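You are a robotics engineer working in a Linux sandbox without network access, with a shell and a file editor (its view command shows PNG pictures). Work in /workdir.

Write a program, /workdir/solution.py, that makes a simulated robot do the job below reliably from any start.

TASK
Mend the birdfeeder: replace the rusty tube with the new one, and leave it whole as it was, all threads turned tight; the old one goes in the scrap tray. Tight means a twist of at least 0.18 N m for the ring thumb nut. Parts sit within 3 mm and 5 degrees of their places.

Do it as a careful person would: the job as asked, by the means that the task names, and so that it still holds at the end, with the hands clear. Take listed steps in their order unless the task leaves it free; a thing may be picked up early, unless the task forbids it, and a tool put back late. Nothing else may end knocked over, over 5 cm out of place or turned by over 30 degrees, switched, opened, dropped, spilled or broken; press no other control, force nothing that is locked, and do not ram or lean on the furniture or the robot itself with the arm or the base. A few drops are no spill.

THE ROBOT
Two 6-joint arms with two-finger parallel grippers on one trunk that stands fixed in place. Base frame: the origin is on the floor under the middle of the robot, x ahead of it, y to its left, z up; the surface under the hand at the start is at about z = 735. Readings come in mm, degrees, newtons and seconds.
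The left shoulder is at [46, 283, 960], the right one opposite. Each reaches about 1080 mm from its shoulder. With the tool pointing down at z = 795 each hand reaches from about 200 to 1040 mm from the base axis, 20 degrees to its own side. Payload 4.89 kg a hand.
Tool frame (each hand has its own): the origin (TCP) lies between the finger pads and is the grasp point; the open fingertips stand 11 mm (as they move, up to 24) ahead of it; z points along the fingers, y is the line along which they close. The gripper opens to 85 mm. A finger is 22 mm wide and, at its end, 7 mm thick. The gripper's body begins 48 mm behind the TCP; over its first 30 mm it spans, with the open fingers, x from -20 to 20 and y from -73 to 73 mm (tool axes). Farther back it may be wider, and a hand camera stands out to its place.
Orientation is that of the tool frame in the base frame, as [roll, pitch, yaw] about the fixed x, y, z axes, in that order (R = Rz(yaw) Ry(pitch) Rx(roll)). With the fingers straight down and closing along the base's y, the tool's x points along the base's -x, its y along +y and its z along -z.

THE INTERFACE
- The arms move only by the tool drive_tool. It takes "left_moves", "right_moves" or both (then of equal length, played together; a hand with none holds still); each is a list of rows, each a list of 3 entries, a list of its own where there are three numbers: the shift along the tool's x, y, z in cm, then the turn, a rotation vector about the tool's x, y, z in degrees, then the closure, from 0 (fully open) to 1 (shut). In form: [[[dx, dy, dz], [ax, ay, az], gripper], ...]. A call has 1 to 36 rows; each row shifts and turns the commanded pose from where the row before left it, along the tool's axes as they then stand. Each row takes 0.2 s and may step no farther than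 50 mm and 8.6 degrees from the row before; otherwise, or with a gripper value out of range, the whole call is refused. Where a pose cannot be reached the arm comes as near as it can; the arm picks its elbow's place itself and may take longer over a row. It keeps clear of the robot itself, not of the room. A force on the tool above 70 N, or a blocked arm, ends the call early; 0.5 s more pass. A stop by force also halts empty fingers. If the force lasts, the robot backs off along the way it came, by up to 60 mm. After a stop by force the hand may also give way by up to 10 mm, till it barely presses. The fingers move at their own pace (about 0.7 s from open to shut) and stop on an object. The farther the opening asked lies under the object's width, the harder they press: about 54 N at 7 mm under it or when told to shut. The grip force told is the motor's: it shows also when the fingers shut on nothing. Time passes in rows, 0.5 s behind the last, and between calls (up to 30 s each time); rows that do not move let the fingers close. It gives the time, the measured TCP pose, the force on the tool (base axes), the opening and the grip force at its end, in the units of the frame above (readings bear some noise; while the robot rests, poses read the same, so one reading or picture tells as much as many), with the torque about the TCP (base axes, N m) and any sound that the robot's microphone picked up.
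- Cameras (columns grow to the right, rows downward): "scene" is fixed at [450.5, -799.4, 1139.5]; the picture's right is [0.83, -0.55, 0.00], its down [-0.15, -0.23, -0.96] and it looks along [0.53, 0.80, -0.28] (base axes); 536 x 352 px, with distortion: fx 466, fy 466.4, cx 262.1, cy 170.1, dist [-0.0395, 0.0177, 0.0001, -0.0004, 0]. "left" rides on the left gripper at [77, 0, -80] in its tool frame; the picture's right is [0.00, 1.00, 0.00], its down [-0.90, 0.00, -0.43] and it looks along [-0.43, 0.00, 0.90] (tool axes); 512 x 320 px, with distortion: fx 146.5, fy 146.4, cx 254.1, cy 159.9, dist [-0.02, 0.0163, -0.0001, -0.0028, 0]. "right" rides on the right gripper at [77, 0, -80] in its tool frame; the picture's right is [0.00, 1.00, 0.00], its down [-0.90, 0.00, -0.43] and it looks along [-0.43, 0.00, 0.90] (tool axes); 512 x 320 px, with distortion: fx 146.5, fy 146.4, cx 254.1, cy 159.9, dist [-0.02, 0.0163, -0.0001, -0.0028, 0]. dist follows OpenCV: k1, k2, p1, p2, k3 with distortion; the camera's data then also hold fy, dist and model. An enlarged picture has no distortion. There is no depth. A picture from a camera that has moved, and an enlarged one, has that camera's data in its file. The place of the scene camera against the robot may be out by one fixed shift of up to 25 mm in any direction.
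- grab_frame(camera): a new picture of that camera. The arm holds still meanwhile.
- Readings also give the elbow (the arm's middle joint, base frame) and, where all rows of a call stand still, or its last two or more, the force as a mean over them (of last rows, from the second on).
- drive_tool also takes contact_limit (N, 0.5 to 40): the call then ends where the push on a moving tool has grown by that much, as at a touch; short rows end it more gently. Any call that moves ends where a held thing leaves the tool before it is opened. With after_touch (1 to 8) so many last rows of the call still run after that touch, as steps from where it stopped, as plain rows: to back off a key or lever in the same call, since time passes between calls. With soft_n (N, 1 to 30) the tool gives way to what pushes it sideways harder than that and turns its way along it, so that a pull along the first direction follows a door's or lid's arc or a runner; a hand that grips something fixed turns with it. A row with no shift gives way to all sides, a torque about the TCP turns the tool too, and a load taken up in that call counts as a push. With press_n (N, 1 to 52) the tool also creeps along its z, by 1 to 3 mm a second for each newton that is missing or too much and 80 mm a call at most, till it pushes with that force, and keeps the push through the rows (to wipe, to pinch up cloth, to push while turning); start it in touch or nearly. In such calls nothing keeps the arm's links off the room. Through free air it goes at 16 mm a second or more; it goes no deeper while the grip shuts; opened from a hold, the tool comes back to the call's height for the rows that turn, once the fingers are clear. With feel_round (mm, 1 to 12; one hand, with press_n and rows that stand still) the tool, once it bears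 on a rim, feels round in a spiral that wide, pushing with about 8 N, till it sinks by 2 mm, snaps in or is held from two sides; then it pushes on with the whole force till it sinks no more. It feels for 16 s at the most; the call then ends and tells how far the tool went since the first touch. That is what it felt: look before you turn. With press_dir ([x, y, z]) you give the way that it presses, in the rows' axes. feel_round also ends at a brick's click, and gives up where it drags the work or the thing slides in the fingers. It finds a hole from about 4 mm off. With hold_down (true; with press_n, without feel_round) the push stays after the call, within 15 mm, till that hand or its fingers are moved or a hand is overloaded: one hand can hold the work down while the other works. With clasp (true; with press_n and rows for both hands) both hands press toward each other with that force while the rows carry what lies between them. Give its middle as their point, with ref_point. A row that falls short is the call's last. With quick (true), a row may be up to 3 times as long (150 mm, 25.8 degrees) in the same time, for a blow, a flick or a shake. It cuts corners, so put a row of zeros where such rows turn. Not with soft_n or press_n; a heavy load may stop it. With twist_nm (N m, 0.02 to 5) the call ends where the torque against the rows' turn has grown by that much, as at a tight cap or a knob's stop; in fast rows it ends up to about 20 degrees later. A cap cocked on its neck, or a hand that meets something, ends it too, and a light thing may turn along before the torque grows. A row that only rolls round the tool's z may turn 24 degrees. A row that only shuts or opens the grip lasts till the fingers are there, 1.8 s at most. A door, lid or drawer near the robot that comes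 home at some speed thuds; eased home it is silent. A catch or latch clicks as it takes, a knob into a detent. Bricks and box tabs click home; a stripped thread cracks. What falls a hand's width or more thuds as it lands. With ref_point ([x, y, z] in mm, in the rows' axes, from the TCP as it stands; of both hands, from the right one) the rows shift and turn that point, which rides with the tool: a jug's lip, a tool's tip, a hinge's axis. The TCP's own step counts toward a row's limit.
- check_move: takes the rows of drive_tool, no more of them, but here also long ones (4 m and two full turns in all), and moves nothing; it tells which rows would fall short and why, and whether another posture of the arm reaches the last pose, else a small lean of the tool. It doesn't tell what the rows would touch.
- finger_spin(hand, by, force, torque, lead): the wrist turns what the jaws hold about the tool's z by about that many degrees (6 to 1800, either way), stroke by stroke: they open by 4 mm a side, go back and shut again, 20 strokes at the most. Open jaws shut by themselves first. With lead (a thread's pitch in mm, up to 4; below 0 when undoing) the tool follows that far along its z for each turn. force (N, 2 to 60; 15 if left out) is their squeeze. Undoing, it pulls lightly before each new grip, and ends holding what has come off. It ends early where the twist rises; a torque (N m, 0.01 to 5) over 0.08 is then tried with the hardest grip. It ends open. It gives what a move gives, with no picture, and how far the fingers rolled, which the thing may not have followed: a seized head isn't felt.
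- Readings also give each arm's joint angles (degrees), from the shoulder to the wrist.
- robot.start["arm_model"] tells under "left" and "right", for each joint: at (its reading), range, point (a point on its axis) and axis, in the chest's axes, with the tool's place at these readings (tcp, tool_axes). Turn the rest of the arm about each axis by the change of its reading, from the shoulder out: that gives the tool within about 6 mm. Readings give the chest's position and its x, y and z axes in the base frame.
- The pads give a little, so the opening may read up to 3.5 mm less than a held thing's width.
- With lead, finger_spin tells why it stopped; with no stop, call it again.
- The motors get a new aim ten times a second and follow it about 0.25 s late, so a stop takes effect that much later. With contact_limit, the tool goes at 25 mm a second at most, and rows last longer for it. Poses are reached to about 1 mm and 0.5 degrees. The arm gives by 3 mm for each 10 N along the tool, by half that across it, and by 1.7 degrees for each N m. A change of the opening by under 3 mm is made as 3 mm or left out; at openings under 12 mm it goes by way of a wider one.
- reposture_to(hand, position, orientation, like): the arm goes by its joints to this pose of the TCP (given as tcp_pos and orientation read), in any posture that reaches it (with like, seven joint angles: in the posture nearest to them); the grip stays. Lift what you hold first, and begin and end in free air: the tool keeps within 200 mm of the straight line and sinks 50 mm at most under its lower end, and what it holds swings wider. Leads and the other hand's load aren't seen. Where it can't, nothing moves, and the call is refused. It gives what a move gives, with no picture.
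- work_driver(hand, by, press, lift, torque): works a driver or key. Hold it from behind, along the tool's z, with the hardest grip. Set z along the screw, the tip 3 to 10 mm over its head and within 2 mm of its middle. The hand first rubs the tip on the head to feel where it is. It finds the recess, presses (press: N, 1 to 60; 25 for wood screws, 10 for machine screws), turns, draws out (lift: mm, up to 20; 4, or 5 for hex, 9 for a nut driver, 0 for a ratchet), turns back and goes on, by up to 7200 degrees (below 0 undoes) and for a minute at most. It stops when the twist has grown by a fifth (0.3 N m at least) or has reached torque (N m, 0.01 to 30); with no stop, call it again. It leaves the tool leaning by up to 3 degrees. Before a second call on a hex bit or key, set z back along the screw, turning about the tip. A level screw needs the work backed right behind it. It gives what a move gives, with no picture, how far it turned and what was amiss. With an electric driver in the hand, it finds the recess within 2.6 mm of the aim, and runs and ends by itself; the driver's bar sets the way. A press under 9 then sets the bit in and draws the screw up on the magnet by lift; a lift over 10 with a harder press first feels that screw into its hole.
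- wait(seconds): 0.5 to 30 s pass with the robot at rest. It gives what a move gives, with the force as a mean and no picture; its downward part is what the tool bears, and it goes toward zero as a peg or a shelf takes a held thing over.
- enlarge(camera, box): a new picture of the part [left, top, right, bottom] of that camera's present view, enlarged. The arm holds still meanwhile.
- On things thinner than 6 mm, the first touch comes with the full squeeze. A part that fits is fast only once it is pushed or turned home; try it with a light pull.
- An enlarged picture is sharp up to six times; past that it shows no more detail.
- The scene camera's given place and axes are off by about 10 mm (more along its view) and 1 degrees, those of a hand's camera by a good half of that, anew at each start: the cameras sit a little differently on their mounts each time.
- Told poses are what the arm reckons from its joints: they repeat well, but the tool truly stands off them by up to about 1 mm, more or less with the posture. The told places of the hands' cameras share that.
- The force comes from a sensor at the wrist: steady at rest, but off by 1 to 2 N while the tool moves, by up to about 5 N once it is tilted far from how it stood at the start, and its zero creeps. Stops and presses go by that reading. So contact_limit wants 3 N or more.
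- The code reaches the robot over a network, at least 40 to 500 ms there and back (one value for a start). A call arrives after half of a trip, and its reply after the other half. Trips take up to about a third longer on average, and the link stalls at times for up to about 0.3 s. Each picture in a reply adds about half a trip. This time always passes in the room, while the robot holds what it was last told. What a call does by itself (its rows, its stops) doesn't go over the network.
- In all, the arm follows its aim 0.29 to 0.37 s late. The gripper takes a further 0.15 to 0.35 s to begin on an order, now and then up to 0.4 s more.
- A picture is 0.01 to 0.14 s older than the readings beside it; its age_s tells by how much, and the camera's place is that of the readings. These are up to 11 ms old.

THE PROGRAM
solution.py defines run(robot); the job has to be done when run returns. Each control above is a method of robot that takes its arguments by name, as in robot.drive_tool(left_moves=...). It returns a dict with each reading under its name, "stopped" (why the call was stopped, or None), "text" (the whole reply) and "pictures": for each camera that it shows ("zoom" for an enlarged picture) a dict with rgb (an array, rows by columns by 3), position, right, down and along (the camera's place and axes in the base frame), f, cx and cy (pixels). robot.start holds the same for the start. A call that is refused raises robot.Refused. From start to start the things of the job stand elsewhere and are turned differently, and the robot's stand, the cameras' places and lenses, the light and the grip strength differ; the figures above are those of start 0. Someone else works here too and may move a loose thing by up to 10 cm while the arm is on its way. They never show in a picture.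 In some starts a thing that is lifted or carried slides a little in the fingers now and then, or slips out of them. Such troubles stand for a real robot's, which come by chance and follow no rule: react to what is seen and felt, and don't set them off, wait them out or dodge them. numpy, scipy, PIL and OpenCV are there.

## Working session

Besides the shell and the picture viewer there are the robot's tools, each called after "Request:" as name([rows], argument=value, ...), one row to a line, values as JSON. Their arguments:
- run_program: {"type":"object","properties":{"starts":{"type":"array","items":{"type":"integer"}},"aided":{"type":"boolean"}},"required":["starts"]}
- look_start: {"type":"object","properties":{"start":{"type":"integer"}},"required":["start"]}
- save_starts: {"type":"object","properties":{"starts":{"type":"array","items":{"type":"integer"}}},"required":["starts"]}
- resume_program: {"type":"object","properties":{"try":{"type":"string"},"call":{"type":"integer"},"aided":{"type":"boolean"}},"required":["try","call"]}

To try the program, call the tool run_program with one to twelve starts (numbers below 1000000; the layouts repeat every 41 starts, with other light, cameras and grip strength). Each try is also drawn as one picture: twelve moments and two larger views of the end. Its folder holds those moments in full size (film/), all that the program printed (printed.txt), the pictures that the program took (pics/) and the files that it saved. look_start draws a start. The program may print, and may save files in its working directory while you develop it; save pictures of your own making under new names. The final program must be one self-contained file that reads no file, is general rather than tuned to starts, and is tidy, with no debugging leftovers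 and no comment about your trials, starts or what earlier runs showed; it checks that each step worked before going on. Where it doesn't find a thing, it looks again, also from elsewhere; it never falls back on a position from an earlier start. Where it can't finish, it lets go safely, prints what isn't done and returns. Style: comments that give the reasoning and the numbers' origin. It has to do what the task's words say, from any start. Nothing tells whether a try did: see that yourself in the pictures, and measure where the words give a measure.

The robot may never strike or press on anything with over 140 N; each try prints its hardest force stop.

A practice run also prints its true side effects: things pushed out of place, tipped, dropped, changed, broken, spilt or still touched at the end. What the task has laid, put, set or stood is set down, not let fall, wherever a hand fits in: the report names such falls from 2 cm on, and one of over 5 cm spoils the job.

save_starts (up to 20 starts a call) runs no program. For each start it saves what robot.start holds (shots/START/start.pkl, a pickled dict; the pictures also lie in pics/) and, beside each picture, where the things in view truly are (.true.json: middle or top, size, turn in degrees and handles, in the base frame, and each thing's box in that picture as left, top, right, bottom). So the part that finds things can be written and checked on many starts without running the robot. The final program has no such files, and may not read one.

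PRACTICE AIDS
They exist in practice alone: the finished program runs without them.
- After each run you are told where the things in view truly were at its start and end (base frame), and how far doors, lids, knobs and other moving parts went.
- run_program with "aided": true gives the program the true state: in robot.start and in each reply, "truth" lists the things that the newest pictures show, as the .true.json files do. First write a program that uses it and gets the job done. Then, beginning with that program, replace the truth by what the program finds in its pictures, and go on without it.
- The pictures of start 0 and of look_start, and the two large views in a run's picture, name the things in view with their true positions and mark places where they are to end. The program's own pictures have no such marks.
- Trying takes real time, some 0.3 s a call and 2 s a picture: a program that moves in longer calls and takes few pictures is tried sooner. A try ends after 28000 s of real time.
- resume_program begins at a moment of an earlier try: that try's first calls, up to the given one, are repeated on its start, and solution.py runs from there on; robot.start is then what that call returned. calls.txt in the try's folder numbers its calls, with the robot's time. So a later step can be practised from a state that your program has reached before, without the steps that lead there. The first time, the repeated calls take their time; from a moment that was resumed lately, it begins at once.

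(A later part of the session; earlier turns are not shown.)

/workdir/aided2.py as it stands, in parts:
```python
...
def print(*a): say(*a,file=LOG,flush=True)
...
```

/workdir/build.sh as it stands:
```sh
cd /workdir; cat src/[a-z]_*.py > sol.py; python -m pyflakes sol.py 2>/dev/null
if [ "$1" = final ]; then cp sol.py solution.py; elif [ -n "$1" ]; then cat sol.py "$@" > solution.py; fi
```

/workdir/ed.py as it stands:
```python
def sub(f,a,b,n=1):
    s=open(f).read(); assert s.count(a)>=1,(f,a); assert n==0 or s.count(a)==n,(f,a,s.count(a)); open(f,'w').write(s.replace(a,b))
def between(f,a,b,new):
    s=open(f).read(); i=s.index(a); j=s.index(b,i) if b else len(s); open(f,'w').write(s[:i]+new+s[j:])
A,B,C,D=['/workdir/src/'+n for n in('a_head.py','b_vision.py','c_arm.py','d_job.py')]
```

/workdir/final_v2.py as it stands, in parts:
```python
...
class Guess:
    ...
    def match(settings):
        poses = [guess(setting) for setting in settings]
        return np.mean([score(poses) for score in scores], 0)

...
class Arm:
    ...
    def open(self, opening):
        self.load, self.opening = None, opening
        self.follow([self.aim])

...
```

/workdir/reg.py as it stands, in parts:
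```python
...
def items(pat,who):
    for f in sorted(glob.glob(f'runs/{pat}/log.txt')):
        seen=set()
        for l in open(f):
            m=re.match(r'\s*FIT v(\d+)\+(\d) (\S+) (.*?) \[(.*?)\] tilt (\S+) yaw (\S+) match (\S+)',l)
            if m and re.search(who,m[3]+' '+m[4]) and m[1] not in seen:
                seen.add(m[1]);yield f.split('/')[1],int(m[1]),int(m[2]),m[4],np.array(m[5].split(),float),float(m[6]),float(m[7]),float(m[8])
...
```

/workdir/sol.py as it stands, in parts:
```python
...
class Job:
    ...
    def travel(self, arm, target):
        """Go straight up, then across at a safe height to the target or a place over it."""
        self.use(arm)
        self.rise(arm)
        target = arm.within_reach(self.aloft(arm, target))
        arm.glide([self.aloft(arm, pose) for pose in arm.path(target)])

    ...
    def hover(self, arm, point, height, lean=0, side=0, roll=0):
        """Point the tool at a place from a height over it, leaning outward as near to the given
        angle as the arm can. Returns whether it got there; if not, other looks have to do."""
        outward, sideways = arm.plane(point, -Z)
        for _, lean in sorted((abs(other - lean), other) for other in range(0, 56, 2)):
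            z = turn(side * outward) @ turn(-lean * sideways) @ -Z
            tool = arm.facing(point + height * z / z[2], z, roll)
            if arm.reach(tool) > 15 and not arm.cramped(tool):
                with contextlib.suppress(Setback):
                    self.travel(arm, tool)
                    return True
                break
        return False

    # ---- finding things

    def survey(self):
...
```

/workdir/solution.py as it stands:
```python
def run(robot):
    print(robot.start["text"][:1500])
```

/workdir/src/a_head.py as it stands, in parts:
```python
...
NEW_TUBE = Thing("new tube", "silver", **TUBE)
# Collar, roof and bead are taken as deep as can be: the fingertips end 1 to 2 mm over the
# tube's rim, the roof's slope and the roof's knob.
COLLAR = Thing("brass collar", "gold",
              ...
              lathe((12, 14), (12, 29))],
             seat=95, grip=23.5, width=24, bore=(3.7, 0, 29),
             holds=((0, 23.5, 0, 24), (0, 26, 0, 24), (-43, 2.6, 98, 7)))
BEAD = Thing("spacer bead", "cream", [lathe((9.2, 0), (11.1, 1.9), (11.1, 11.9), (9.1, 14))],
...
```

Request:
resume_program(try="032_start1342", call=281)

```text
start 1342: the program ran to its end; ended at 438 s after 0 calls; force stops 1, the hardest at 73 N; side effects: nf roof is still touched; picture: runs/035_start1342/film.png
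truly, at the start (base frame, mm): new tube middle [689.0, 251.0, 771.0], turned 106.0 degrees; feeder roof middle [750.0, 0.0, 844.0], turned -90.0 degrees; spacer bead middle [750.0, 0.0, 866.0], turned -90.0 degrees; ring thumb nut middle [750.0, 0.0, 893.0], turned -90.0 degrees; rusty tube middle [750.0, 0.0, 782.0], turned -90.0 degrees; scrap top [775.0, -290.0, 739.0], turned -90.0 degrees; birdfeeder dish middle [750.0, 0.0, 809.0], turned -90.0 degrees; scrap tray middle [775.0, -290.0, 752.0], turned -90.0 degrees
truly, at the end (base frame, mm): new tube middle [750.0, 0.0, 782.0], turned 86.0 degrees; brass collar middle [750.0, 0.0, 820.0], turned -111.0 degrees; feeder roof middle [750.0, 0.0, 861.0], turned -106.0 degrees; spacer bead middle [623.0, 77.0, 742.0], turned -90.0 degrees; ring thumb nut middle [587.0, 6.0, 755.0], turned 150.0 degrees; rusty tube middle [775.0, -291.0, 775.0], turned -110.0 degrees; scrap top [775.0, -290.0, 739.0], turned -90.0 degrees; birdfeeder dish middle [750.0, 0.0, 809.0], turned -90.0 degrees; leaflet middle [1032.0, 152.0, 868.0], turned -89.0 degrees; scrap tray middle [775.0, -290.0, 752.0], turned -90.0 degrees
time_s: 437.6
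left_tcp_pos: [421.9, 300.9, 1120.4]
left_orientation: [180.0, -0.5, -177.9]
left_wrist_force: [0.3, -0.3, 0.2]
left_moment: [0.04, 0.03, -0.01]
left_width: 76.3
left_gripper_force: 0.1
left_joint angles: [-2.3, -18.3, 0.0, 108.3, 89.6, 90.0, -0.2]
left_elbow: [-72.9, 408.1, 1363.9]
right_tcp_pos: [749.9, 0.1, 886.2]
right_orientation: [-179.8, 0.3, -160.0]
right_wrist_force: [-0.5, 0.0, 0.8]
right_moment: [0.0, 0.0, 0.03]
right_width: 22.8
right_gripper_force: 50.0
right_joint angles: [21.9, 48.8, 0.0, 57.8, 106.9, 90.2, 1.9]
right_elbow: [354.0, -294.0, 1240.2]
right joints allow a turn about the tool's z of: [170.0, -170.0]
chest position: [0.1, 0.0, 960.1]
chest axes: [[1.0, 0.0, 0.0], [0.0, 1.0, 0.0], [0.0, 0.0, 1.0]]
stops so far: 1, the hardest at 73 N
stopped in row 19 (right hand): the force on the tool changed by as much as was asked; the commanded pose now lies on the row's line, as far along as the tool got
```

Request:
resume_program(try="032_start1342", call=280)

```text
start 1342: the program ran to its end; ended at 433 s after 0 calls; force stops 1, the hardest at 73 N; side effects: nf roof is still touched; picture: runs/036_start1342/film.png
truly, at the start (base frame, mm): new tube middle [689.0, 251.0, 771.0], turned 106.0 degrees; feeder roof middle [750.0, 0.0, 844.0], turned -90.0 degrees; spacer bead middle [750.0, 0.0, 866.0], turned -90.0 degrees; ring thumb nut middle [750.0, 0.0, 893.0], turned -90.0 degrees; rusty tube middle [750.0, 0.0, 782.0], turned -90.0 degrees; scrap top [775.0, -290.0, 739.0], turned -90.0 degrees; birdfeeder dish middle [750.0, 0.0, 809.0], turned -90.0 degrees; scrap tray middle [775.0, -290.0, 752.0], turned -90.0 degrees
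truly, at the end (base frame, mm): new tube middle [750.0, 0.0, 782.0], turned 86.0 degrees; brass collar middle [750.0, 0.0, 820.0], turned -111.0 degrees; feeder roof middle [750.0, 0.0, 908.0], turned -106.0 degrees; spacer bead middle [623.0, 77.0, 742.0], turned -90.0 degrees; ring thumb nut middle [587.0, 6.0, 755.0], turned 150.0 degrees; rusty tube middle [775.0, -291.0, 775.0], turned -110.0 degrees; scrap top [775.0, -290.0, 739.0], turned -90.0 degrees; birdfeeder dish middle [750.0, 0.0, 809.0], turned -90.0 degrees; leaflet middle [1032.0, 152.0, 868.0], turned -89.0 degrees; scrap tray middle [775.0, -290.0, 752.0], turned -90.0 degrees
time_s: 433.2
left_tcp_pos: [421.9, 300.9, 1120.4]
left_orientation: [180.0, -0.5, -177.9]
left_wrist_force: [0.5, -0.3, -0.1]
left_moment: [0.05, 0.06, 0.0]
left_width: 76.3
left_gripper_force: 0.1
left_joint angles: [-2.3, -18.3, 0.0, 108.3, 89.6, 90.0, -0.2]
left_elbow: [-72.9, 408.1, 1363.9]
right_tcp_pos: [749.9, 0.1, 933.0]
right_orientation: [179.8, 0.1, -160.0]
right_wrist_force: [-0.2, -0.1, -0.5]
right_moment: [0.03, -0.01, 0.01]
right_width: 22.8
right_gripper_force: 50.0
right_joint angles: [21.7, 47.1, 0.0, 53.8, 101.0, 89.8, 1.8]
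right_elbow: [347.0, -298.0, 1249.2]
right joints allow a turn about the tool's z of: [170.0, -170.0]
chest position: [0.1, 0.0, 960.1]
chest axes: [[1.0, 0.0, 0.0], [0.0, 1.0, 0.0], [0.0, 0.0, 1.0]]
stops so far: 1, the hardest at 73 N
```

Request:
resume_program(try="032_start1342", call=141)

```text
start 1342: the program ran to its end; ended at 227 s after 0 calls; force stops 0; side effects: nf nut is still touched; picture: runs/037_start1342/film.png
truly, at the start (base frame, mm): new tube middle [689.0, 251.0, 771.0], turned 106.0 degrees; feeder roof middle [750.0, 0.0, 844.0], turned -90.0 degrees; spacer bead middle [750.0, 0.0, 866.0], turned -90.0 degrees; ring thumb nut middle [750.0, 0.0, 893.0], turned -90.0 degrees; rusty tube middle [750.0, 0.0, 782.0], turned -90.0 degrees; scrap top [775.0, -290.0, 739.0], turned -90.0 degrees; birdfeeder dish middle [750.0, 0.0, 809.0], turned -90.0 degrees; scrap tray middle [775.0, -290.0, 752.0], turned -90.0 degrees
truly, at the end (base frame, mm): new tube middle [689.0, 251.0, 771.0], turned 106.0 degrees; feeder roof middle [750.0, 0.0, 844.0], turned -90.0 degrees; spacer bead middle [750.0, 0.0, 866.0], turned -90.0 degrees; ring thumb nut middle [586.0, 5.0, 834.0], turned 150.0 degrees; rusty tube middle [750.0, 0.0, 782.0], turned -90.0 degrees; scrap top [775.0, -290.0, 739.0], turned -90.0 degrees; birdfeeder dish middle [750.0, 0.0, 809.0], turned -90.0 degrees; scrap tray middle [775.0, -290.0, 752.0], turned -90.0 degrees
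time_s: 227.1
left_tcp_pos: [585.7, 6.2, 857.1]
left_orientation: [179.8, 0.2, 150.0]
left_wrist_force: [-0.2, 0.1, -0.3]
left_moment: [-0.01, -0.02, 0.0]
left_width: 6.0
left_gripper_force: 49.1
left_joint angles: [26.7, 32.7, 0.0, 91.2, 124.2, 90.2, -3.3]
left_elbow: [262.1, 310.1, 1317.9]
right_tcp_pos: [419.8, -300.1, 1119.8]
right_orientation: [180.0, 0.0, 177.8]
right_wrist_force: [-0.4, 0.0, 0.5]
right_moment: [0.03, -0.04, 0.0]
right_width: 85.2
right_gripper_force: 0.1
right_joint angles: [-2.2, -18.8, 0.0, 108.8, 90.0, 90.0, -0.1]
right_elbow: [-76.0, -408.0, 1362.2]
left joints allow a turn about the tool's z of: [170.0, -170.0]
chest position: [-0.0, 0.0, 960.1]
chest axes: [[1.0, 0.0, 0.0001], [0.0, 1.0, 0.0], [-0.0001, 0.0, 1.0]]
```

Request:
resume_program(try="032_start1342", call=218)

```text
start 1342: the program ran to its end; ended at 347 s after 0 calls; force stops 1, the hardest at 73 N; side effects: nf tube old is still touched; picture: runs/038_start1342/film.png
truly, at the start (base frame, mm): new tube middle [689.0, 251.0, 771.0], turned 106.0 degrees; feeder roof middle [750.0, 0.0, 844.0], turned -90.0 degrees; spacer bead middle [750.0, 0.0, 866.0], turned -90.0 degrees; ring thumb nut middle [750.0, 0.0, 893.0], turned -90.0 degrees; rusty tube middle [750.0, 0.0, 782.0], turned -90.0 degrees; scrap top [775.0, -290.0, 739.0], turned -90.0 degrees; birdfeeder dish middle [750.0, 0.0, 809.0], turned -90.0 degrees; scrap tray middle [775.0, -290.0, 752.0], turned -90.0 degrees
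truly, at the end (base frame, mm): new tube middle [689.0, 251.0, 771.0], turned 106.0 degrees; brass collar middle [527.0, 89.0, 744.0], turned -101.0 degrees; feeder roof middle [599.0, -127.0, 750.0], turned -112.0 degrees; ring thumb nut middle [587.0, 6.0, 755.0], turned 150.0 degrees; rusty tube middle [775.0, -290.0, 775.0], turned -110.0 degrees; scrap top [775.0, -290.0, 739.0], turned -90.0 degrees; scrap tray middle [775.0, -290.0, 752.0], turned -90.0 degrees; birdfeeder dish middle [750.0, 0.0, 809.0], turned -90.0 degrees; bird peanuts carton middle [1195.0, -400.0, 820.0], turned -98.0 degrees
time_s: 346.5
left_tcp_pos: [421.9, 300.9, 1120.4]
left_orientation: [180.0, -0.5, -177.9]
left_wrist_force: [0.1, -0.6, 0.1]
left_moment: [0.08, 0.02, -0.01]
left_width: 76.3
left_gripper_force: 0.1
left_joint angles: [-2.3, -18.3, 0.0, 108.3, 89.6, 90.0, -0.2]
left_elbow: [-72.9, 408.1, 1363.9]
right_tcp_pos: [769.3, -290.0, 802.7]
right_orientation: [-179.8, 34.9, 174.9]
right_wrist_force: [-0.2, 0.7, 1.3]
right_moment: [-0.05, 0.05, -0.05]
right_width: 53.5
right_gripper_force: 49.4
right_joint angles: [0.9, 41.8, 0.0, 106.1, 182.6, 93.6, 4.9]
right_elbow: [343.0, -409.0, 1277.2]
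right joints allow a turn about the tool's z of: [170.0, -180.0]
chest position: [0.1, 0.0, 960.1]
chest axes: [[1.0, 0.0, 0.0], [0.0, 1.0, 0.0], [0.0, 0.0, 1.0]]
stops so far: 1, the hardest at 73 N
stopped in row 22 (right hand): the force on the tool changed by as much as was asked; the commanded pose now lies on the row's line, as far along as the tool got
```

Request:
resume_program(try="032_start1342", call=184)

```text
start 1342: the program ran to its end; ended at 292 s after 0 calls; force stops 1, the hardest at 73 N; side effects: none; picture: runs/039_start1342/film.png
truly, at the start (base frame, mm): new tube middle [689.0, 251.0, 771.0], turned 106.0 degrees; feeder roof middle [750.0, 0.0, 844.0], turned -90.0 degrees; spacer bead middle [750.0, 0.0, 866.0], turned -90.0 degrees; ring thumb nut middle [750.0, 0.0, 893.0], turned -90.0 degrees; rusty tube middle [750.0, 0.0, 782.0], turned -90.0 degrees; scrap top [775.0, -290.0, 739.0], turned -90.0 degrees; birdfeeder dish middle [750.0, 0.0, 809.0], turned -90.0 degrees; scrap tray middle [775.0, -290.0, 752.0], turned -90.0 degrees
truly, at the end (base frame, mm): new tube middle [689.0, 251.0, 771.0], turned 106.0 degrees; brass collar middle [750.0, 0.0, 820.0], turned -90.0 degrees; feeder roof middle [599.0, -127.0, 750.0], turned -112.0 degrees; spacer bead middle [623.0, 77.0, 742.0], turned -90.0 degrees; ring thumb nut middle [587.0, 6.0, 755.0], turned 150.0 degrees; rusty tube middle [751.0, 0.0, 782.0], turned -90.0 degrees; scrap top [775.0, -290.0, 739.0], turned -90.0 degrees; birdfeeder dish middle [750.0, 0.0, 809.0], turned -90.0 degrees; scrap tray middle [775.0, -290.0, 752.0], turned -90.0 degrees
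time_s: 291.4
left_tcp_pos: [599.6, -126.6, 907.7]
left_orientation: [179.9, 0.3, 145.0]
left_wrist_force: [0.3, -0.3, -0.2]
left_moment: [0.03, 0.04, -0.03]
left_width: 76.8
left_gripper_force: 0.1
left_joint angles: [35.4, 42.0, 0.0, 66.9, 109.2, 90.1, 0.4]
left_elbow: [288.1, 250.1, 1275.9]
right_tcp_pos: [419.9, -300.1, 1119.8]
right_orientation: [180.0, -0.1, 177.8]
right_wrist_force: [-0.1, 0.1, 0.7]
right_moment: [-0.01, 0.0, 0.01]
right_width: 85.2
right_gripper_force: 0.1
right_joint angles: [-2.2, -18.8, 0.0, 108.8, 90.0, 90.0, 0.0]
right_elbow: [-76.0, -408.0, 1362.2]
left joints allow a turn about the tool's z of: [170.0, -170.0]
chest position: [0.1, 0.0, 960.1]
chest axes: [[1.0, 0.0, 0.0], [0.0, 1.0, 0.0], [0.0, 0.0, 1.0]]
stops so far: 1, the hardest at 73 N
```

Request:
resume_program(try="032_start1342", call=165)

```text
start 1342: the program ran to its end; ended at 262 s after 0 calls; force stops 0; side effects: none; picture: runs/040_start1342/film.png
truly, at the start (base frame, mm): new tube middle [689.0, 251.0, 771.0], turned 106.0 degrees; feeder roof middle [750.0, 0.0, 844.0], turned -90.0 degrees; spacer bead middle [750.0, 0.0, 866.0], turned -90.0 degrees; ring thumb nut middle [750.0, 0.0, 893.0], turned -90.0 degrees; rusty tube middle [750.0, 0.0, 782.0], turned -90.0 degrees; scrap top [775.0, -290.0, 739.0], turned -90.0 degrees; birdfeeder dish middle [750.0, 0.0, 809.0], turned -90.0 degrees; scrap tray middle [775.0, -290.0, 752.0], turned -90.0 degrees
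truly, at the end (base frame, mm): new tube middle [689.0, 251.0, 771.0], turned 106.0 degrees; feeder roof middle [750.0, 0.0, 844.0], turned -90.0 degrees; spacer bead middle [623.0, 77.0, 742.0], turned -90.0 degrees; ring thumb nut middle [587.0, 6.0, 755.0], turned 150.0 degrees; rusty tube middle [750.0, 0.0, 782.0], turned -90.0 degrees; scrap top [775.0, -290.0, 739.0], turned -90.0 degrees; birdfeeder dish middle [750.0, 0.0, 809.0], turned -90.0 degrees; leaflet middle [1032.0, 152.0, 868.0], turned -89.0 degrees; scrap tray middle [775.0, -290.0, 752.0], turned -90.0 degrees
time_s: 262.3
left_tcp_pos: [622.1, 78.1, 914.8]
left_orientation: [180.0, 0.2, 164.9]
left_wrist_force: [0.3, -0.1, -0.2]
left_moment: [0.02, 0.04, -0.02]
left_width: 44.9
left_gripper_force: 0.1
left_joint angles: [19.6, 27.4, 0.0, 90.0, 117.6, 90.0, 4.5]
left_elbow: [242.1, 348.1, 1336.9]
right_tcp_pos: [419.9, -300.1, 1119.8]
right_orientation: [180.0, -0.1, 177.8]
right_wrist_force: [-0.2, 0.0, 0.5]
right_moment: [0.02, 0.0, 0.0]
right_width: 85.2
right_gripper_force: 0.1
right_joint angles: [-2.2, -18.8, 0.0, 108.8, 90.0, 90.0, 0.0]
right_elbow: [-76.0, -408.0, 1362.2]
left joints allow a turn about the tool's z of: [180.0, -170.0]
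chest position: [0.1, 0.0, 960.1]
chest axes: [[1.0, 0.0, 0.0], [0.0, 1.0, 0.0], [0.0, 0.0, 1.0]]
```

Request:
resume_program(try="032_start1342", call=174)

```text
start 1342: the program ran to its end; ended at 274 s after 0 calls; force stops 1, the hardest at 73 N; side effects: nf roof is still touched; picture: runs/041_start1342/film.png
truly, at the start (base frame, mm): new tube middle [689.0, 251.0, 771.0], turned 106.0 degrees; feeder roof middle [750.0, 0.0, 844.0], turned -90.0 degrees; spacer bead middle [750.0, 0.0, 866.0], turned -90.0 degrees; ring thumb nut middle [750.0, 0.0, 893.0], turned -90.0 degrees; rusty tube middle [750.0, 0.0, 782.0], turned -90.0 degrees; scrap top [775.0, -290.0, 739.0], turned -90.0 degrees; birdfeeder dish middle [750.0, 0.0, 809.0], turned -90.0 degrees; scrap tray middle [775.0, -290.0, 752.0], turned -90.0 degrees
truly, at the end (base frame, mm): new tube middle [689.0, 251.0, 771.0], turned 106.0 degrees; feeder roof middle [749.0, 0.0, 845.0], turned -92.0 degrees; spacer bead middle [623.0, 77.0, 742.0], turned -90.0 degrees; ring thumb nut middle [587.0, 6.0, 755.0], turned 150.0 degrees; rusty tube middle [751.0, -1.0, 782.0], turned -90.0 degrees; scrap top [775.0, -290.0, 739.0], turned -90.0 degrees; birdfeeder dish middle [750.0, 0.0, 809.0], turned -90.0 degrees; scrap tray middle [775.0, -290.0, 752.0], turned -90.0 degrees; leaflet middle [1032.0, 152.0, 868.0], turned -89.0 degrees
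time_s: 274.3
left_tcp_pos: [750.0, 0.1, 869.2]
left_orientation: [180.0, 0.2, 164.9]
left_wrist_force: [-0.3, -0.1, 1.0]
left_mean force: [-0.6, -0.14, 2.7]
left_moment: [0.01, -0.04, 0.0]
left_width: 24.0
left_gripper_force: 49.5
left_joint angles: [21.8, 49.7, 0.0, 58.8, 108.7, 90.1, 6.7]
left_elbow: [357.9, 292.9, 1234.8]
right_tcp_pos: [419.8, -299.9, 1120.2]
right_orientation: [180.0, 0.0, 177.8]
right_wrist_force: [-0.7, 0.3, 0.8]
right_mean force: [-0.44, 0.08, 0.46]
right_moment: [-0.02, -0.08, 0.01]
right_width: 85.2
right_gripper_force: 0.1
right_joint angles: [-2.2, -18.8, 0.0, 108.8, 90.0, 90.0, -0.1]
right_elbow: [-77.2, -408.0, 1362.1]
left joints allow a turn about the tool's z of: [180.0, -160.0]
chest position: [-0.0, 0.0, 960.1]
chest axes: [[1.0, 0.0, 0.0], [0.0, 1.0, 0.0], [0.0, 0.0, 1.0]]
stops so far: 1, the hardest at 73 N
stopped in row 1 (left hand): the force on the tool passed its limit at 73 N (the readings are from after the stop); the commanded pose is now the measured one
```

Request:
resume_program(try="032_start1342", call=173)

```text
start 1342: the program ran to its end; ended at 272 s after 0 calls; force stops 0; side effects: none; picture: runs/042_start1342/film.png
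truly, at the start (base frame, mm): new tube middle [689.0, 251.0, 771.0], turned 106.0 degrees; feeder roof middle [750.0, 0.0, 844.0], turned -90.0 degrees; spacer bead middle [750.0, 0.0, 866.0], turned -90.0 degrees; ring thumb nut middle [750.0, 0.0, 893.0], turned -90.0 degrees; rusty tube middle [750.0, 0.0, 782.0], turned -90.0 degrees; scrap top [775.0, -290.0, 739.0], turned -90.0 degrees; birdfeeder dish middle [750.0, 0.0, 809.0], turned -90.0 degrees; scrap tray middle [775.0, -290.0, 752.0], turned -90.0 degrees
truly, at the end (base frame, mm): new tube middle [689.0, 251.0, 771.0], turned 106.0 degrees; feeder roof middle [750.0, 0.0, 844.0], turned -90.0 degrees; spacer bead middle [623.0, 77.0, 742.0], turned -90.0 degrees; ring thumb nut middle [587.0, 6.0, 755.0], turned 150.0 degrees; rusty tube middle [750.0, 0.0, 782.0], turned -90.0 degrees; scrap top [775.0, -290.0, 739.0], turned -90.0 degrees; birdfeeder dish middle [750.0, 0.0, 809.0], turned -90.0 degrees; scrap tray middle [775.0, -290.0, 752.0], turned -90.0 degrees; leaflet middle [1032.0, 152.0, 868.0], turned -89.0 degrees
time_s: 272.1
left_tcp_pos: [749.4, 0.5, 868.8]
left_orientation: [180.0, 0.1, 164.9]
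left_wrist_force: [-0.4, -0.6, 0.2]
left_moment: [0.08, -0.07, 0.0]
left_width: 44.9
left_gripper_force: 0.1
left_joint angles: [21.8, 49.7, 0.0, 58.9, 108.6, 90.0, 6.7]
left_elbow: [358.1, 293.1, 1234.9]
right_tcp_pos: [419.8, -300.1, 1119.8]
right_orientation: [180.0, -0.1, 177.8]
right_wrist_force: [-0.8, 0.0, 0.4]
right_moment: [0.02, -0.1, 0.0]
right_width: 85.2
right_gripper_force: 0.1
right_joint angles: [-2.2, -18.8, 0.0, 108.8, 90.0, 90.0, -0.1]
right_elbow: [-76.0, -408.0, 1362.2]
left joints allow a turn about the tool's z of: [180.0, -160.0]
chest position: [0.1, 0.0, 960.1]
chest axes: [[1.0, 0.0, 0.0001], [0.0, 1.0, 0.0], [-0.0001, 0.0, 1.0]]
```

```bash
cd /workdir && cp final_v2.py solution.py && cat > cl.py <<'E'
# cl.py pats : height and force before/after each close in take
import glob,re,sys,numpy as np,collections
G=collections.defaultdict(list)
num=lambda s:np.array(s.split(),float)
for pat in sys.argv[1:]:
  for f in sorted(glob.glob(f'runs/{pat}/log.txt')):
    prev=None
    for l in open(f):
        m=re.match(r'\s*([\d.]+) (\w) (\S+)\s+n\d+ \[(.*?)\] \[(.*?)\] F \[(.*?)\] Mz \S+ w (\S+) (\S+) j \S+ (.*)',l)
        if not m: continue
        p,F,w=num(m[4]),num(m[6]),float(m[7])
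        if m[3].startswith('close<take') and prev is not None:
            G[round(p[2]/6),round(w/2.5)].append((prev[0][2],p[2],prev[1][2],F[2],w,f.split('/')[1],m[9][:40]))
        prev=p,F
for k,R in sorted(G.items()):
    if len(R)<4: continue
    a=np.array([r[:5] for r in R]);d=a[:,3]-a[:,2]
    print(f'n{len(R):3d} w {np.median(a[:,4]):.1f} z before {np.percentile(a[:,0],[0,10,50,90,100]).round(1)} dFz {np.percentile(d,[0,50,90,100]).round(1)}',[(r[5],r[0],r[1],round(r[3]-r[2],1),r[6]) for r in R if r[3]-r[2]>2.5 or r[6]])
E
python cl.py '01[89]_*' '02[01]_*' '031_*' '033_*'
```

```text
n  9 w 21.1 z before [760.3 760.3 760.9 761.2 761.2] dFz [-0.1  0.2  0.3  0.5] []
n 42 w 22.0 z before [760.  760.4 760.9 761.6 764.6] dFz [-0.5  0.2  0.5  1.1] []
n 12 w 25.6 z before [762.2 762.5 763.6 764.6 765.4] dFz [-0.2  0.2  0.4  0.5] []
n 52 w 54.4 z before [759.8 762.4 762.9 763.3 763.7] dFz [-0.8  0.1  0.6  3.2] [('018_start12', np.float64(763.1), np.float64(763.3), np.float64(2.7), ''), ('020_start21', np.float64(763.0), np.float64(763.6), np.float64(3.2), '')]
n 24 w 23.2 z before [773.4 773.7 774.2 774.8 776. ] dFz [-0.3  1.   2.6  3.1] [('019_start14', np.float64(773.7), np.float64(775.3), np.float64(3.1), ''), ('031_start152', np.float64(773.8), np.float64(774.8), np.float64(2.7), ''), ('031_start185', np.float64(774.5), np.float64(776.1), np.float64(3.0), '')]
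n 26 w 24.0 z before [773.3 773.8 774.3 774.7 775. ] dFz [-0.6  0.3  2.   3.4] [('018_start7', np.float64(773.5), np.float64(774.7), np.float64(3.2), ''), ('031_start177', np.float64(774.0), np.float64(774.6), np.float64(3.4), '')]
n 54 w 6.0 z before [777.1 777.5 777.9 778.6 778.7] dFz [-0.7  0.   0.4  2.4] []
n 26 w 53.5 z before [797.8 798.2 798.6 799.2 799.5] dFz [-0.6  0.   0.6  2.8] [('018_start3', np.float64(799.2), np.float64(799.5), np.float64(2.8), ''), ('031_start189', np.float64(799.1), np.float64(799.2), np.float64(2.6), '')]
n 24 w 54.0 z before [797.9 798.  798.6 799.1 799.1] dFz [-0.5 -0.1  0.3  2.2] []
n 52 w 53.5 z before [808.8 809.2 809.5 810.  810.6] dFz [-0.6  0.2  2.4  2.8] [('018_start7', np.float64(809.6), np.float64(809.6), np.float64(2.7), ''), ('031_start162', np.float64(809.4), np.float64(809.5), np.float64(2.6), ''), ('031_start63', np.float64(810.0), np.float64(810.0), np.float64(2.8), '')]
n 49 w 54.4 z before [838.4 838.5 838.9 839.2 839.7] dFz [-1.2  0.   0.3  2.7] [('018_start12', np.float64(839.4), np.float64(839.4), np.float64(2.7), ''), ('019_start19', np.float64(838.7), np.float64(839.0), np.float64(2.7), '')]
n  5 w 23.2 z before [868.8 868.9 869.1 869.2 869.3] dFz [0.  1.4 2.2 2.3] []
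n 46 w 24.0 z before [868.4 868.8 869.1 869.8 870. ] dFz [-0.7  0.2  1.8  2.7] [('019_start16', np.float64(868.9), np.float64(870.3), np.float64(2.7), '')]
n 32 w 22.0 z before [884.1 884.4 884.7 884.9 885.4] dFz [-0.2  0.1  0.4  0.6] []
n 15 w 22.0 z before [884.8 884.8 884.9 885.2 885.3] dFz [-0.2  0.1  0.5  1.1] []
n 47 w 6.0 z before [915.2 915.6 916.  916.3 916.9] dFz [-0.5  0.   0.3  0.6] []
```

```bash
cd /workdir && cat > e3.py <<'E'
from ed import *
sub(A,'''seat=95, grip=23.5, width=24, bore=(3.7, 0, 29),
             holds=((0, 23.5, 0, 24), (0, 26, 0, 24), (-43, 2.6, 98, 7)))''','''seat=95, grip=25, width=24, bore=(3.7, 0, 29),
             holds=((0, 25, 0, 24), (0, 26.5, 0, 24), (-43, 2.6, 98, 7)))''')
sub(A,'''# Collar, roof and bead are taken as deep as can be: the fingertips end 1 to 2 mm over the
# tube's rim, the roof's slope and the roof's knob.''','''# Collar, roof and bead are taken as deep as can be: the fingertips end 1 to 3 mm over the
# tube's rim, the roof's slope and the roof's knob. The slope gets the most room, because
# it rises toward the knob and would wedge the closing fingers.''')
sub(D,'''                with contextlib.suppress(Setback):
                    self.travel(arm, tool)
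                    return True
                break
        return False''','''                try:
                    self.travel(arm, tool)
                except Setback as setback:
                    print(f"Leaving out one look: {setback}.")
                    return False
                return True
        return False''')
E
python e3.py && sh build.sh dev.py && python -c "import ast;ast.parse(open('solution.py').read())" && df -h /workdir | tail -1 && du -sh runs
```

```text
/dev/vda        252G  7.6G   74G  10% /
5.8G	runs
```

Request:
run_program(starts=[3001,3002,3003,3004,3005,3006,3007,3008,3009,3010,3011,3012], aided=true)

```text
start 3001: the program ran to its end; ended at 766 s after 443 calls; force stops 0; side effects: none; picture: runs/043_start3001/film.png
truly, at the start (base frame, mm): new tube middle [870.0, 153.0, 771.0], turned -167.0 degrees; feeder roof middle [850.0, 0.0, 844.0], turned -90.0 degrees; spacer bead middle [850.0, 0.0, 866.0], turned -90.0 degrees; ring thumb nut middle [850.0, 0.0, 893.0], turned -90.0 degrees; rusty tube middle [850.0, 0.0, 782.0], turned -90.0 degrees; scrap top [875.0, -290.0, 739.0], turned -90.0 degrees; scrap tray middle [875.0, -290.0, 752.0], turned -90.0 degrees
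truly, at the end (base frame, mm): new tube middle [850.0, -1.0, 782.0], turned 176.0 degrees; feeder roof middle [850.0, 0.0, 844.0], turned -91.0 degrees; spacer bead middle [850.0, 0.0, 866.0], turned -92.0 degrees; ring thumb nut middle [850.0, 0.0, 893.0], turned 160.0 degrees; rusty tube middle [874.0, -290.0, 775.0], turned -110.0 degrees; scrap top [875.0, -290.0, 739.0], turned -90.0 degrees
Trying again: the brass collar slipped from the fingers.
Done: the feeder is whole with its new tube, and the rusty one is in the tray.

start 3002: the program ran to its end; ended at 773 s after 487 calls; force stops 0; side effects: none; picture: runs/043_start3002/film.png
truly, at the start (base frame, mm): new tube middle [752.0, 138.0, 771.0], turned 116.0 degrees; feeder roof middle [800.0, -50.0, 844.0], turned -90.0 degrees; spacer bead middle [800.0, -50.0, 866.0], turned -90.0 degrees; ring thumb nut middle [800.0, -50.0, 893.0], turned -90.0 degrees; rusty tube middle [800.0, -50.0, 782.0], turned -90.0 degrees; scrap top [825.0, -340.0, 739.0], turned -90.0 degrees; leaflet middle [948.0, 279.0, 868.0], turned -76.0 degrees; scrap tray middle [825.0, -340.0, 752.0], turned -90.0 degrees
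truly, at the end (base frame, mm): new tube middle [801.0, -50.0, 782.0], turned 105.0 degrees; feeder roof middle [801.0, -50.0, 844.0], turned -90.0 degrees; spacer bead middle [801.0, -50.0, 866.0], turned -88.0 degrees; ring thumb nut middle [800.0, -50.0, 893.0], turned 91.0 degrees; rusty tube middle [824.0, -340.0, 775.0], turned -117.0 degrees; scrap top [825.0, -340.0, 739.0], turned -90.0 degrees
Trying again: the ring thumb nut slipped from the fingers.
Trying again: the spacer bead slipped from the fingers.
Trying again: the rusty tube slipped from the fingers.
Trying again: the ring thumb nut slipped from the fingers.
Done: the feeder is whole with its new tube, and the rusty one is in the tray.

start 3003: the program ran to its end; ended at 641 s after 418 calls; force stops 0; side effects: none; picture: runs/043_start3003/film.png
truly, at the start (base frame, mm): new tube middle [730.0, 125.0, 771.0], turned 136.0 degrees; feeder roof middle [800.0, -50.0, 844.0], turned -90.0 degrees; spacer bead middle [800.0, -50.0, 866.0], turned -90.0 degrees; ring thumb nut middle [800.0, -50.0, 893.0], turned -90.0 degrees; rusty tube middle [800.0, -50.0, 782.0], turned -90.0 degrees; scrap top [825.0, -340.0, 739.0], turned -90.0 degrees; scrap tray middle [825.0, -340.0, 752.0], turned -90.0 degrees
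truly, at the end (base frame, mm): new tube middle [800.0, -50.0, 782.0], turned 126.0 degrees; feeder roof middle [800.0, -50.0, 844.0], turned -91.0 degrees; spacer bead middle [800.0, -50.0, 866.0], turned -90.0 degrees; ring thumb nut middle [800.0, -50.0, 893.0], turned -90.0 degrees; rusty tube middle [824.0, -340.0, 775.0], turned -110.0 degrees; scrap top [825.0, -340.0, 739.0], turned -90.0 degrees
Done: the feeder is whole with its new tube, and the rusty one is in the tray.

start 3004: the program ran to its end; ended at 655 s after 404 calls; force stops 0; side effects: none; picture: runs/043_start3004/film.png
truly, at the start (base frame, mm): new tube middle [581.0, 294.0, 771.0], turned -166.0 degrees; brass collar middle [700.0, 150.0, 820.0], turned -90.0 degrees; feeder roof middle [700.0, 150.0, 844.0], turned -90.0 degrees; spacer bead middle [700.0, 150.0, 866.0], turned -90.0 degrees; ring thumb nut middle [700.0, 150.0, 893.0], turned -90.0 degrees; rusty tube middle [700.0, 150.0, 782.0], turned -90.0 degrees; scrap top [725.0, -140.0, 739.0], turned -90.0 degrees; birdfeeder dish middle [700.0, 150.0, 809.0], turned -90.0 degrees; scrap tray middle [725.0, -140.0, 752.0], turned -90.0 degrees
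truly, at the end (base frame, mm): new tube middle [699.0, 150.0, 782.0], turned -179.0 degrees; brass collar middle [699.0, 150.0, 820.0], turned -92.0 degrees; feeder roof middle [699.0, 150.0, 844.0], turned -92.0 degrees; spacer bead middle [698.0, 150.0, 866.0], turned -92.0 degrees; ring thumb nut middle [699.0, 150.0, 893.0], turned -121.0 degrees; rusty tube middle [724.0, -140.0, 775.0], turned -111.0 degrees; scrap top [725.0, -140.0, 739.0], turned -90.0 degrees
Done: the feeder is whole with its new tube, and the rusty one is in the tray.

start 3005: the program ran to its end; ended at 681 s after 394 calls; force stops 0; side effects: none; picture: runs/043_start3005/film.png
truly, at the start (base frame, mm): new tube middle [700.0, 249.0, 771.0], turned 111.0 degrees; feeder roof middle [750.0, 50.0, 844.0], turned -90.0 degrees; spacer bead middle [750.0, 50.0, 866.0], turned -90.0 degrees; ring thumb nut middle [750.0, 50.0, 893.0], turned -90.0 degrees; rusty tube middle [750.0, 50.0, 782.0], turned -90.0 degrees; scrap top [775.0, -240.0, 739.0], turned -90.0 degrees; scrap tray middle [775.0, -240.0, 752.0], turned -90.0 degrees
truly, at the end (base frame, mm): new tube middle [749.0, 50.0, 782.0], turned 90.0 degrees; feeder roof middle [750.0, 49.0, 844.0], turned -90.0 degrees; spacer bead middle [750.0, 50.0, 866.0], turned -91.0 degrees; ring thumb nut middle [750.0, 50.0, 893.0], turned -130.0 degrees; rusty tube middle [773.0, -240.0, 775.0], turned -110.0 degrees; scrap top [775.0, -240.0, 739.0], turned -90.0 degrees
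Done: the feeder is whole with its new tube, and the rusty one is in the tray.

start 3006: the program ran to its end; ended at 657 s after 422 calls; force stops 0; side effects: none; picture: runs/043_start3006/film.png
truly, at the start (base frame, mm): new tube middle [764.0, 407.0, 771.0], turned 67.0 degrees; brass collar middle [750.0, 150.0, 820.0], turned -90.0 degrees; feeder roof middle [750.0, 150.0, 844.0], turned -90.0 degrees; spacer bead middle [750.0, 150.0, 866.0], turned -90.0 degrees; ring thumb nut middle [750.0, 150.0, 893.0], turned -90.0 degrees; rusty tube middle [750.0, 150.0, 782.0], turned -90.0 degrees; scrap top [775.0, -140.0, 739.0], turned -90.0 degrees; scrap tray middle [775.0, -140.0, 752.0], turned -90.0 degrees
truly, at the end (base frame, mm): new tube middle [749.0, 150.0, 782.0], turned 45.0 degrees; brass collar middle [750.0, 150.0, 820.0], turned -88.0 degrees; feeder roof middle [750.0, 151.0, 844.0], turned -70.0 degrees; spacer bead middle [750.0, 150.0, 866.0], turned -91.0 degrees; ring thumb nut middle [750.0, 150.0, 893.0], turned -119.0 degrees; rusty tube middle [775.0, -140.0, 775.0], turned -101.0 degrees; scrap top [775.0, -140.0, 739.0], turned -90.0 degrees
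Trying again: the roof slipped from the fingers.
Done: the feeder is whole with its new tube, and the rusty one is in the tray.

start 3007: the program ran to its end; ended at 694 s after 401 calls; force stops 0; side effects: none; picture: runs/043_start3007/film.png
truly, at the start (base frame, mm): new tube middle [780.0, 185.0, 771.0], turned 148.0 degrees; feeder roof middle [800.0, 0.0, 844.0], turned -90.0 degrees; spacer bead middle [800.0, 0.0, 866.0], turned -90.0 degrees; ring thumb nut middle [800.0, 0.0, 893.0], turned -90.0 degrees; rusty tube middle [800.0, 0.0, 782.0], turned -90.0 degrees; scrap top [825.0, -290.0, 739.0], turned -90.0 degrees
truly, at the end (base frame, mm): new tube middle [800.0, 0.0, 782.0], turned 138.0 degrees; feeder roof middle [799.0, 1.0, 844.0], turned -101.0 degrees; spacer bead middle [800.0, 1.0, 866.0], turned -102.0 degrees; ring thumb nut middle [800.0, 0.0, 893.0], turned -130.0 degrees; rusty tube middle [825.0, -290.0, 775.0], turned -110.0 degrees; scrap top [825.0, -290.0, 739.0], turned -90.0 degrees
Done: the feeder is whole with its new tube, and the rusty one is in the tray.

start 3008: the program ran to its end; ended at 754 s after 403 calls; force stops 0; side effects: none; picture: runs/043_start3008/film.png
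truly, at the start (base frame, mm): new tube middle [645.0, 168.0, 771.0], turned -14.0 degrees; brass collar middle [750.0, 0.0, 820.0], turned -90.0 degrees; feeder roof middle [750.0, 0.0, 844.0], turned -90.0 degrees; spacer bead middle [750.0, 0.0, 866.0], turned -90.0 degrees; ring thumb nut middle [750.0, 0.0, 893.0], turned -90.0 degrees; rusty tube middle [750.0, 0.0, 782.0], turned -90.0 degrees; scrap top [775.0, -290.0, 739.0], turned -90.0 degrees; scrap tray middle [775.0, -290.0, 752.0], turned -90.0 degrees
truly, at the end (base frame, mm): new tube middle [750.0, 0.0, 782.0], turned -25.0 degrees; brass collar middle [750.0, -1.0, 820.0], turned -101.0 degrees; feeder roof middle [750.0, 0.0, 844.0], turned -101.0 degrees; spacer bead middle [750.0, 0.0, 866.0], turned -101.0 degrees; ring thumb nut middle [750.0, 0.0, 893.0], turned -130.0 degrees; rusty tube middle [775.0, -290.0, 775.0], turned -110.0 degrees; scrap top [775.0, -290.0, 739.0], turned -90.0 degrees
Done: the feeder is whole with its new tube, and the rusty one is in the tray.

start 3009: the program ran to its end; ended at 631 s after 403 calls; force stops 0; side effects: none; picture: runs/043_start3009/film.png
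truly, at the start (base frame, mm): new tube middle [887.0, 212.0, 771.0], turned -47.0 degrees; feeder roof middle [750.0, 100.0, 844.0], turned -90.0 degrees; spacer bead middle [750.0, 100.0, 866.0], turned -90.0 degrees; ring thumb nut middle [750.0, 100.0, 893.0], turned -90.0 degrees; rusty tube middle [750.0, 100.0, 782.0], turned -90.0 degrees; scrap top [775.0, -190.0, 739.0], turned -90.0 degrees; scrap tray middle [775.0, -190.0, 752.0], turned -90.0 degrees; birdfeeder dish middle [750.0, 100.0, 809.0], turned -90.0 degrees
truly, at the end (base frame, mm): new tube middle [750.0, 100.0, 782.0], turned -63.0 degrees; feeder roof middle [750.0, 100.0, 844.0], turned -91.0 degrees; spacer bead middle [749.0, 100.0, 866.0], turned -86.0 degrees; ring thumb nut middle [750.0, 100.0, 893.0], turned -120.0 degrees; rusty tube middle [775.0, -190.0, 775.0], turned -110.0 degrees; scrap top [775.0, -190.0, 739.0], turned -90.0 degrees
Done: the feeder is whole with its new tube, and the rusty one is in the tray.

start 3010: the program ran to its end; ended at 609 s after 391 calls; force stops 0; side effects: none; picture: runs/043_start3010/film.png
truly, at the start (base frame, mm): new tube middle [942.0, 295.0, 771.0], turned 149.0 degrees; feeder roof middle [750.0, 150.0, 844.0], turned -90.0 degrees; spacer bead middle [750.0, 150.0, 866.0], turned -90.0 degrees; ring thumb nut middle [750.0, 150.0, 893.0], turned -90.0 degrees; rusty tube middle [750.0, 150.0, 782.0], turned -90.0 degrees; scrap top [775.0, -140.0, 739.0], turned -90.0 degrees; scrap tray middle [775.0, -140.0, 752.0], turned -90.0 degrees; birdfeeder dish middle [750.0, 150.0, 809.0], turned -90.0 degrees
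truly, at the end (base frame, mm): new tube middle [750.0, 149.0, 782.0], turned 138.0 degrees; feeder roof middle [750.0, 149.0, 844.0], turned -91.0 degrees; spacer bead middle [750.0, 150.0, 866.0], turned -87.0 degrees; ring thumb nut middle [750.0, 150.0, 893.0], turned -119.0 degrees; rusty tube middle [774.0, -140.0, 775.0], turned -100.0 degrees; scrap top [775.0, -140.0, 739.0], turned -90.0 degrees
Done: the feeder is whole with its new tube, and the rusty one is in the tray.

start 3011: the program ran to its end; ended at 765 s after 447 calls; force stops 0; side effects: none; picture: runs/043_start3011/film.png
truly, at the start (base frame, mm): new tube middle [667.0, 108.0, 771.0], turned -67.0 degrees; feeder roof middle [750.0, -50.0, 844.0], turned -90.0 degrees; spacer bead middle [750.0, -50.0, 866.0], turned -90.0 degrees; ring thumb nut middle [750.0, -50.0, 893.0], turned -90.0 degrees; rusty tube middle [750.0, -50.0, 782.0], turned -90.0 degrees; scrap top [775.0, -340.0, 739.0], turned -90.0 degrees; scrap tray middle [775.0, -340.0, 752.0], turned -90.0 degrees
truly, at the end (base frame, mm): new tube middle [750.0, -50.0, 782.0], turned -9.0 degrees; feeder roof middle [750.0, -50.0, 844.0], turned -80.0 degrees; spacer bead middle [750.0, -50.0, 866.0], turned -85.0 degrees; ring thumb nut middle [750.0, -50.0, 893.0], turned -140.0 degrees; rusty tube middle [774.0, -340.0, 775.0], turned -109.0 degrees; scrap top [775.0, -340.0, 739.0], turned -90.0 degrees
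Trying again: the new tube slipped from the fingers.
Trying again: the roof slipped from the fingers.
Done: the feeder is whole with its new tube, and the rusty one is in the tray.

start 3012: the program ran to its end; ended at 579 s after 402 calls; force stops 0; side effects: none; picture: runs/043_start3012/film.png
truly, at the start (base frame, mm): new tube middle [690.0, 310.0, 771.0], turned 20.0 degrees; feeder roof middle [700.0, 100.0, 844.0], turned -90.0 degrees; spacer bead middle [700.0, 100.0, 866.0], turned -90.0 degrees; ring thumb nut middle [700.0, 100.0, 893.0], turned -90.0 degrees; rusty tube middle [700.0, 100.0, 782.0], turned -90.0 degrees; scrap top [725.0, -190.0, 739.0], turned -90.0 degrees; scrap tray middle [725.0, -190.0, 752.0], turned -90.0 degrees; birdfeeder dish middle [700.0, 100.0, 809.0], turned -90.0 degrees
truly, at the end (base frame, mm): new tube middle [701.0, 99.0, 782.0], turned 0.0 degrees; feeder roof middle [700.0, 100.0, 844.0], turned -91.0 degrees; spacer bead middle [701.0, 100.0, 866.0], turned -92.0 degrees; ring thumb nut middle [700.0, 100.0, 893.0], turned -130.0 degrees; rusty tube middle [724.0, -190.0, 775.0], turned -110.0 degrees; scrap top [725.0, -190.0, 739.0], turned -90.0 degrees
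Done: the feeder is whole with its new tube, and the rusty one is in the tray.
```

```bash
cd /workdir && python cl.py '043_*' | grep -E "w 2[34]\." ; for d in runs/043_* runs/031_*; do echo -n "$d: "; grep -E "twist<tighten" $d/log.txt | sed -E 's/.*Mz (\S+) w.* j (\S+) ?(.*)/Mz \1 j \2 \3/; s/row ([0-9]+) \((left|right) hand\): the torque.*/stop row \1/' | tr '\n' '|' | cut -c1-200; echo; done
```

```text
n 10 w 24.0 z before [775.1 775.3 775.7 776.1 776.3] dFz [-0.2  0.4  1.2  1.2] []
n 11 w 24.0 z before [870.3 870.3 870.7 871.2 871.4] dFz [-0.4  0.   0.2  1.2] []
runs/043_start3001: Mz -0.01 j 1.2 stop row 10|Mz -0.15 j -0.2 stop row 5|

runs/043_start3002: Mz -0.02 j 105.4 stop row 10|Mz 0.0 j 106.8 stop row 4|

runs/043_start3003: Mz 0.04 j 106.2 stop row 12|Mz -0.07 j 107.2 stop row 4|

runs/043_start3004: Mz -0.08 j -109.1 stop row 12|Mz -0.23 j -109.8 stop row 4|

runs/043_start3005: Mz -0.04 j -111.3 stop row 14|Mz -0.07 j -111.5 stop row 4|

runs/043_start3006: Mz 0.09 j -107.6 stop row 11|Mz -0.12 j -108.2 stop row 4|

runs/043_start3007: Mz 0.02 j -108.3 stop row 11|Mz -0.08 j -109.3 stop row 4|

runs/043_start3008: Mz 0.01 j -107.0 stop row 14|Mz 0.08 j -108.5 stop row 4|

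runs/043_start3009: Mz 0.02 j -104.3 stop row 10|Mz -0.11 j -105.6 stop row 4|

runs/043_start3010: Mz -0.1 j -107.2 stop row 14|Mz -0.13 j -107.9 stop row 5|

runs/043_start3011: Mz 0.01 j -114.5 stop row 9|Mz -0.18 j -115.2 stop row 4|

runs/043_start3012: Mz 0.01 j -113.3 stop row 6|Mz -0.07 j -114.3 stop row 4|

runs/031_start116: Mz -0.01 j -113.9 stop row 6|Mz -0.21 j -114.7 stop row 4|

runs/031_start133: Mz 0.02 j 106.3 stop row 12|Mz 0.05 j 108.4 stop row 5|

runs/031_start152: Mz -0.04 j -106.6 stop row 10|Mz -0.05 j -107.1 stop row 4|

runs/031_start162: Mz -0.08 j -113.6 stop row 9|Mz -0.13 j -114.4 stop row 4|

runs/031_start177: Mz -0.06 j -106.5 stop row 10|Mz -0.16 j -107.7 stop row 5|

runs/031_start179: Mz 0.04 j -107.7 stop row 11|Mz -0.08 j -108.7 stop row 5|

runs/031_start180: Mz -0.06 j -103.0 stop row 11|Mz -0.08 j -104.2 stop row 4|

runs/031_start185: Mz 0.06 j -108.2 stop row 14|Mz -0.12 j -108.8 stop row 4|

runs/031_start189: Mz 0.03 j -108.5 stop row 12|Mz -0.2 j -109.3 stop row 4|

runs/031_start191: Mz 0.04 j -120.6 stop row 9|Mz -0.09 j -121.9 stop row 5|

runs/031_start48: Mz -0.01 j -107.2 stop row 12|Mz 0.39 j -111.2 |Mz -0.01 j 67.9 stop row 5|Mz 0.08 j 67.8 stop row 4|

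runs/031_start63: Mz -0.01 j -107.8 stop row 16|Mz 0.09 j -110.8 stop row 6|
```

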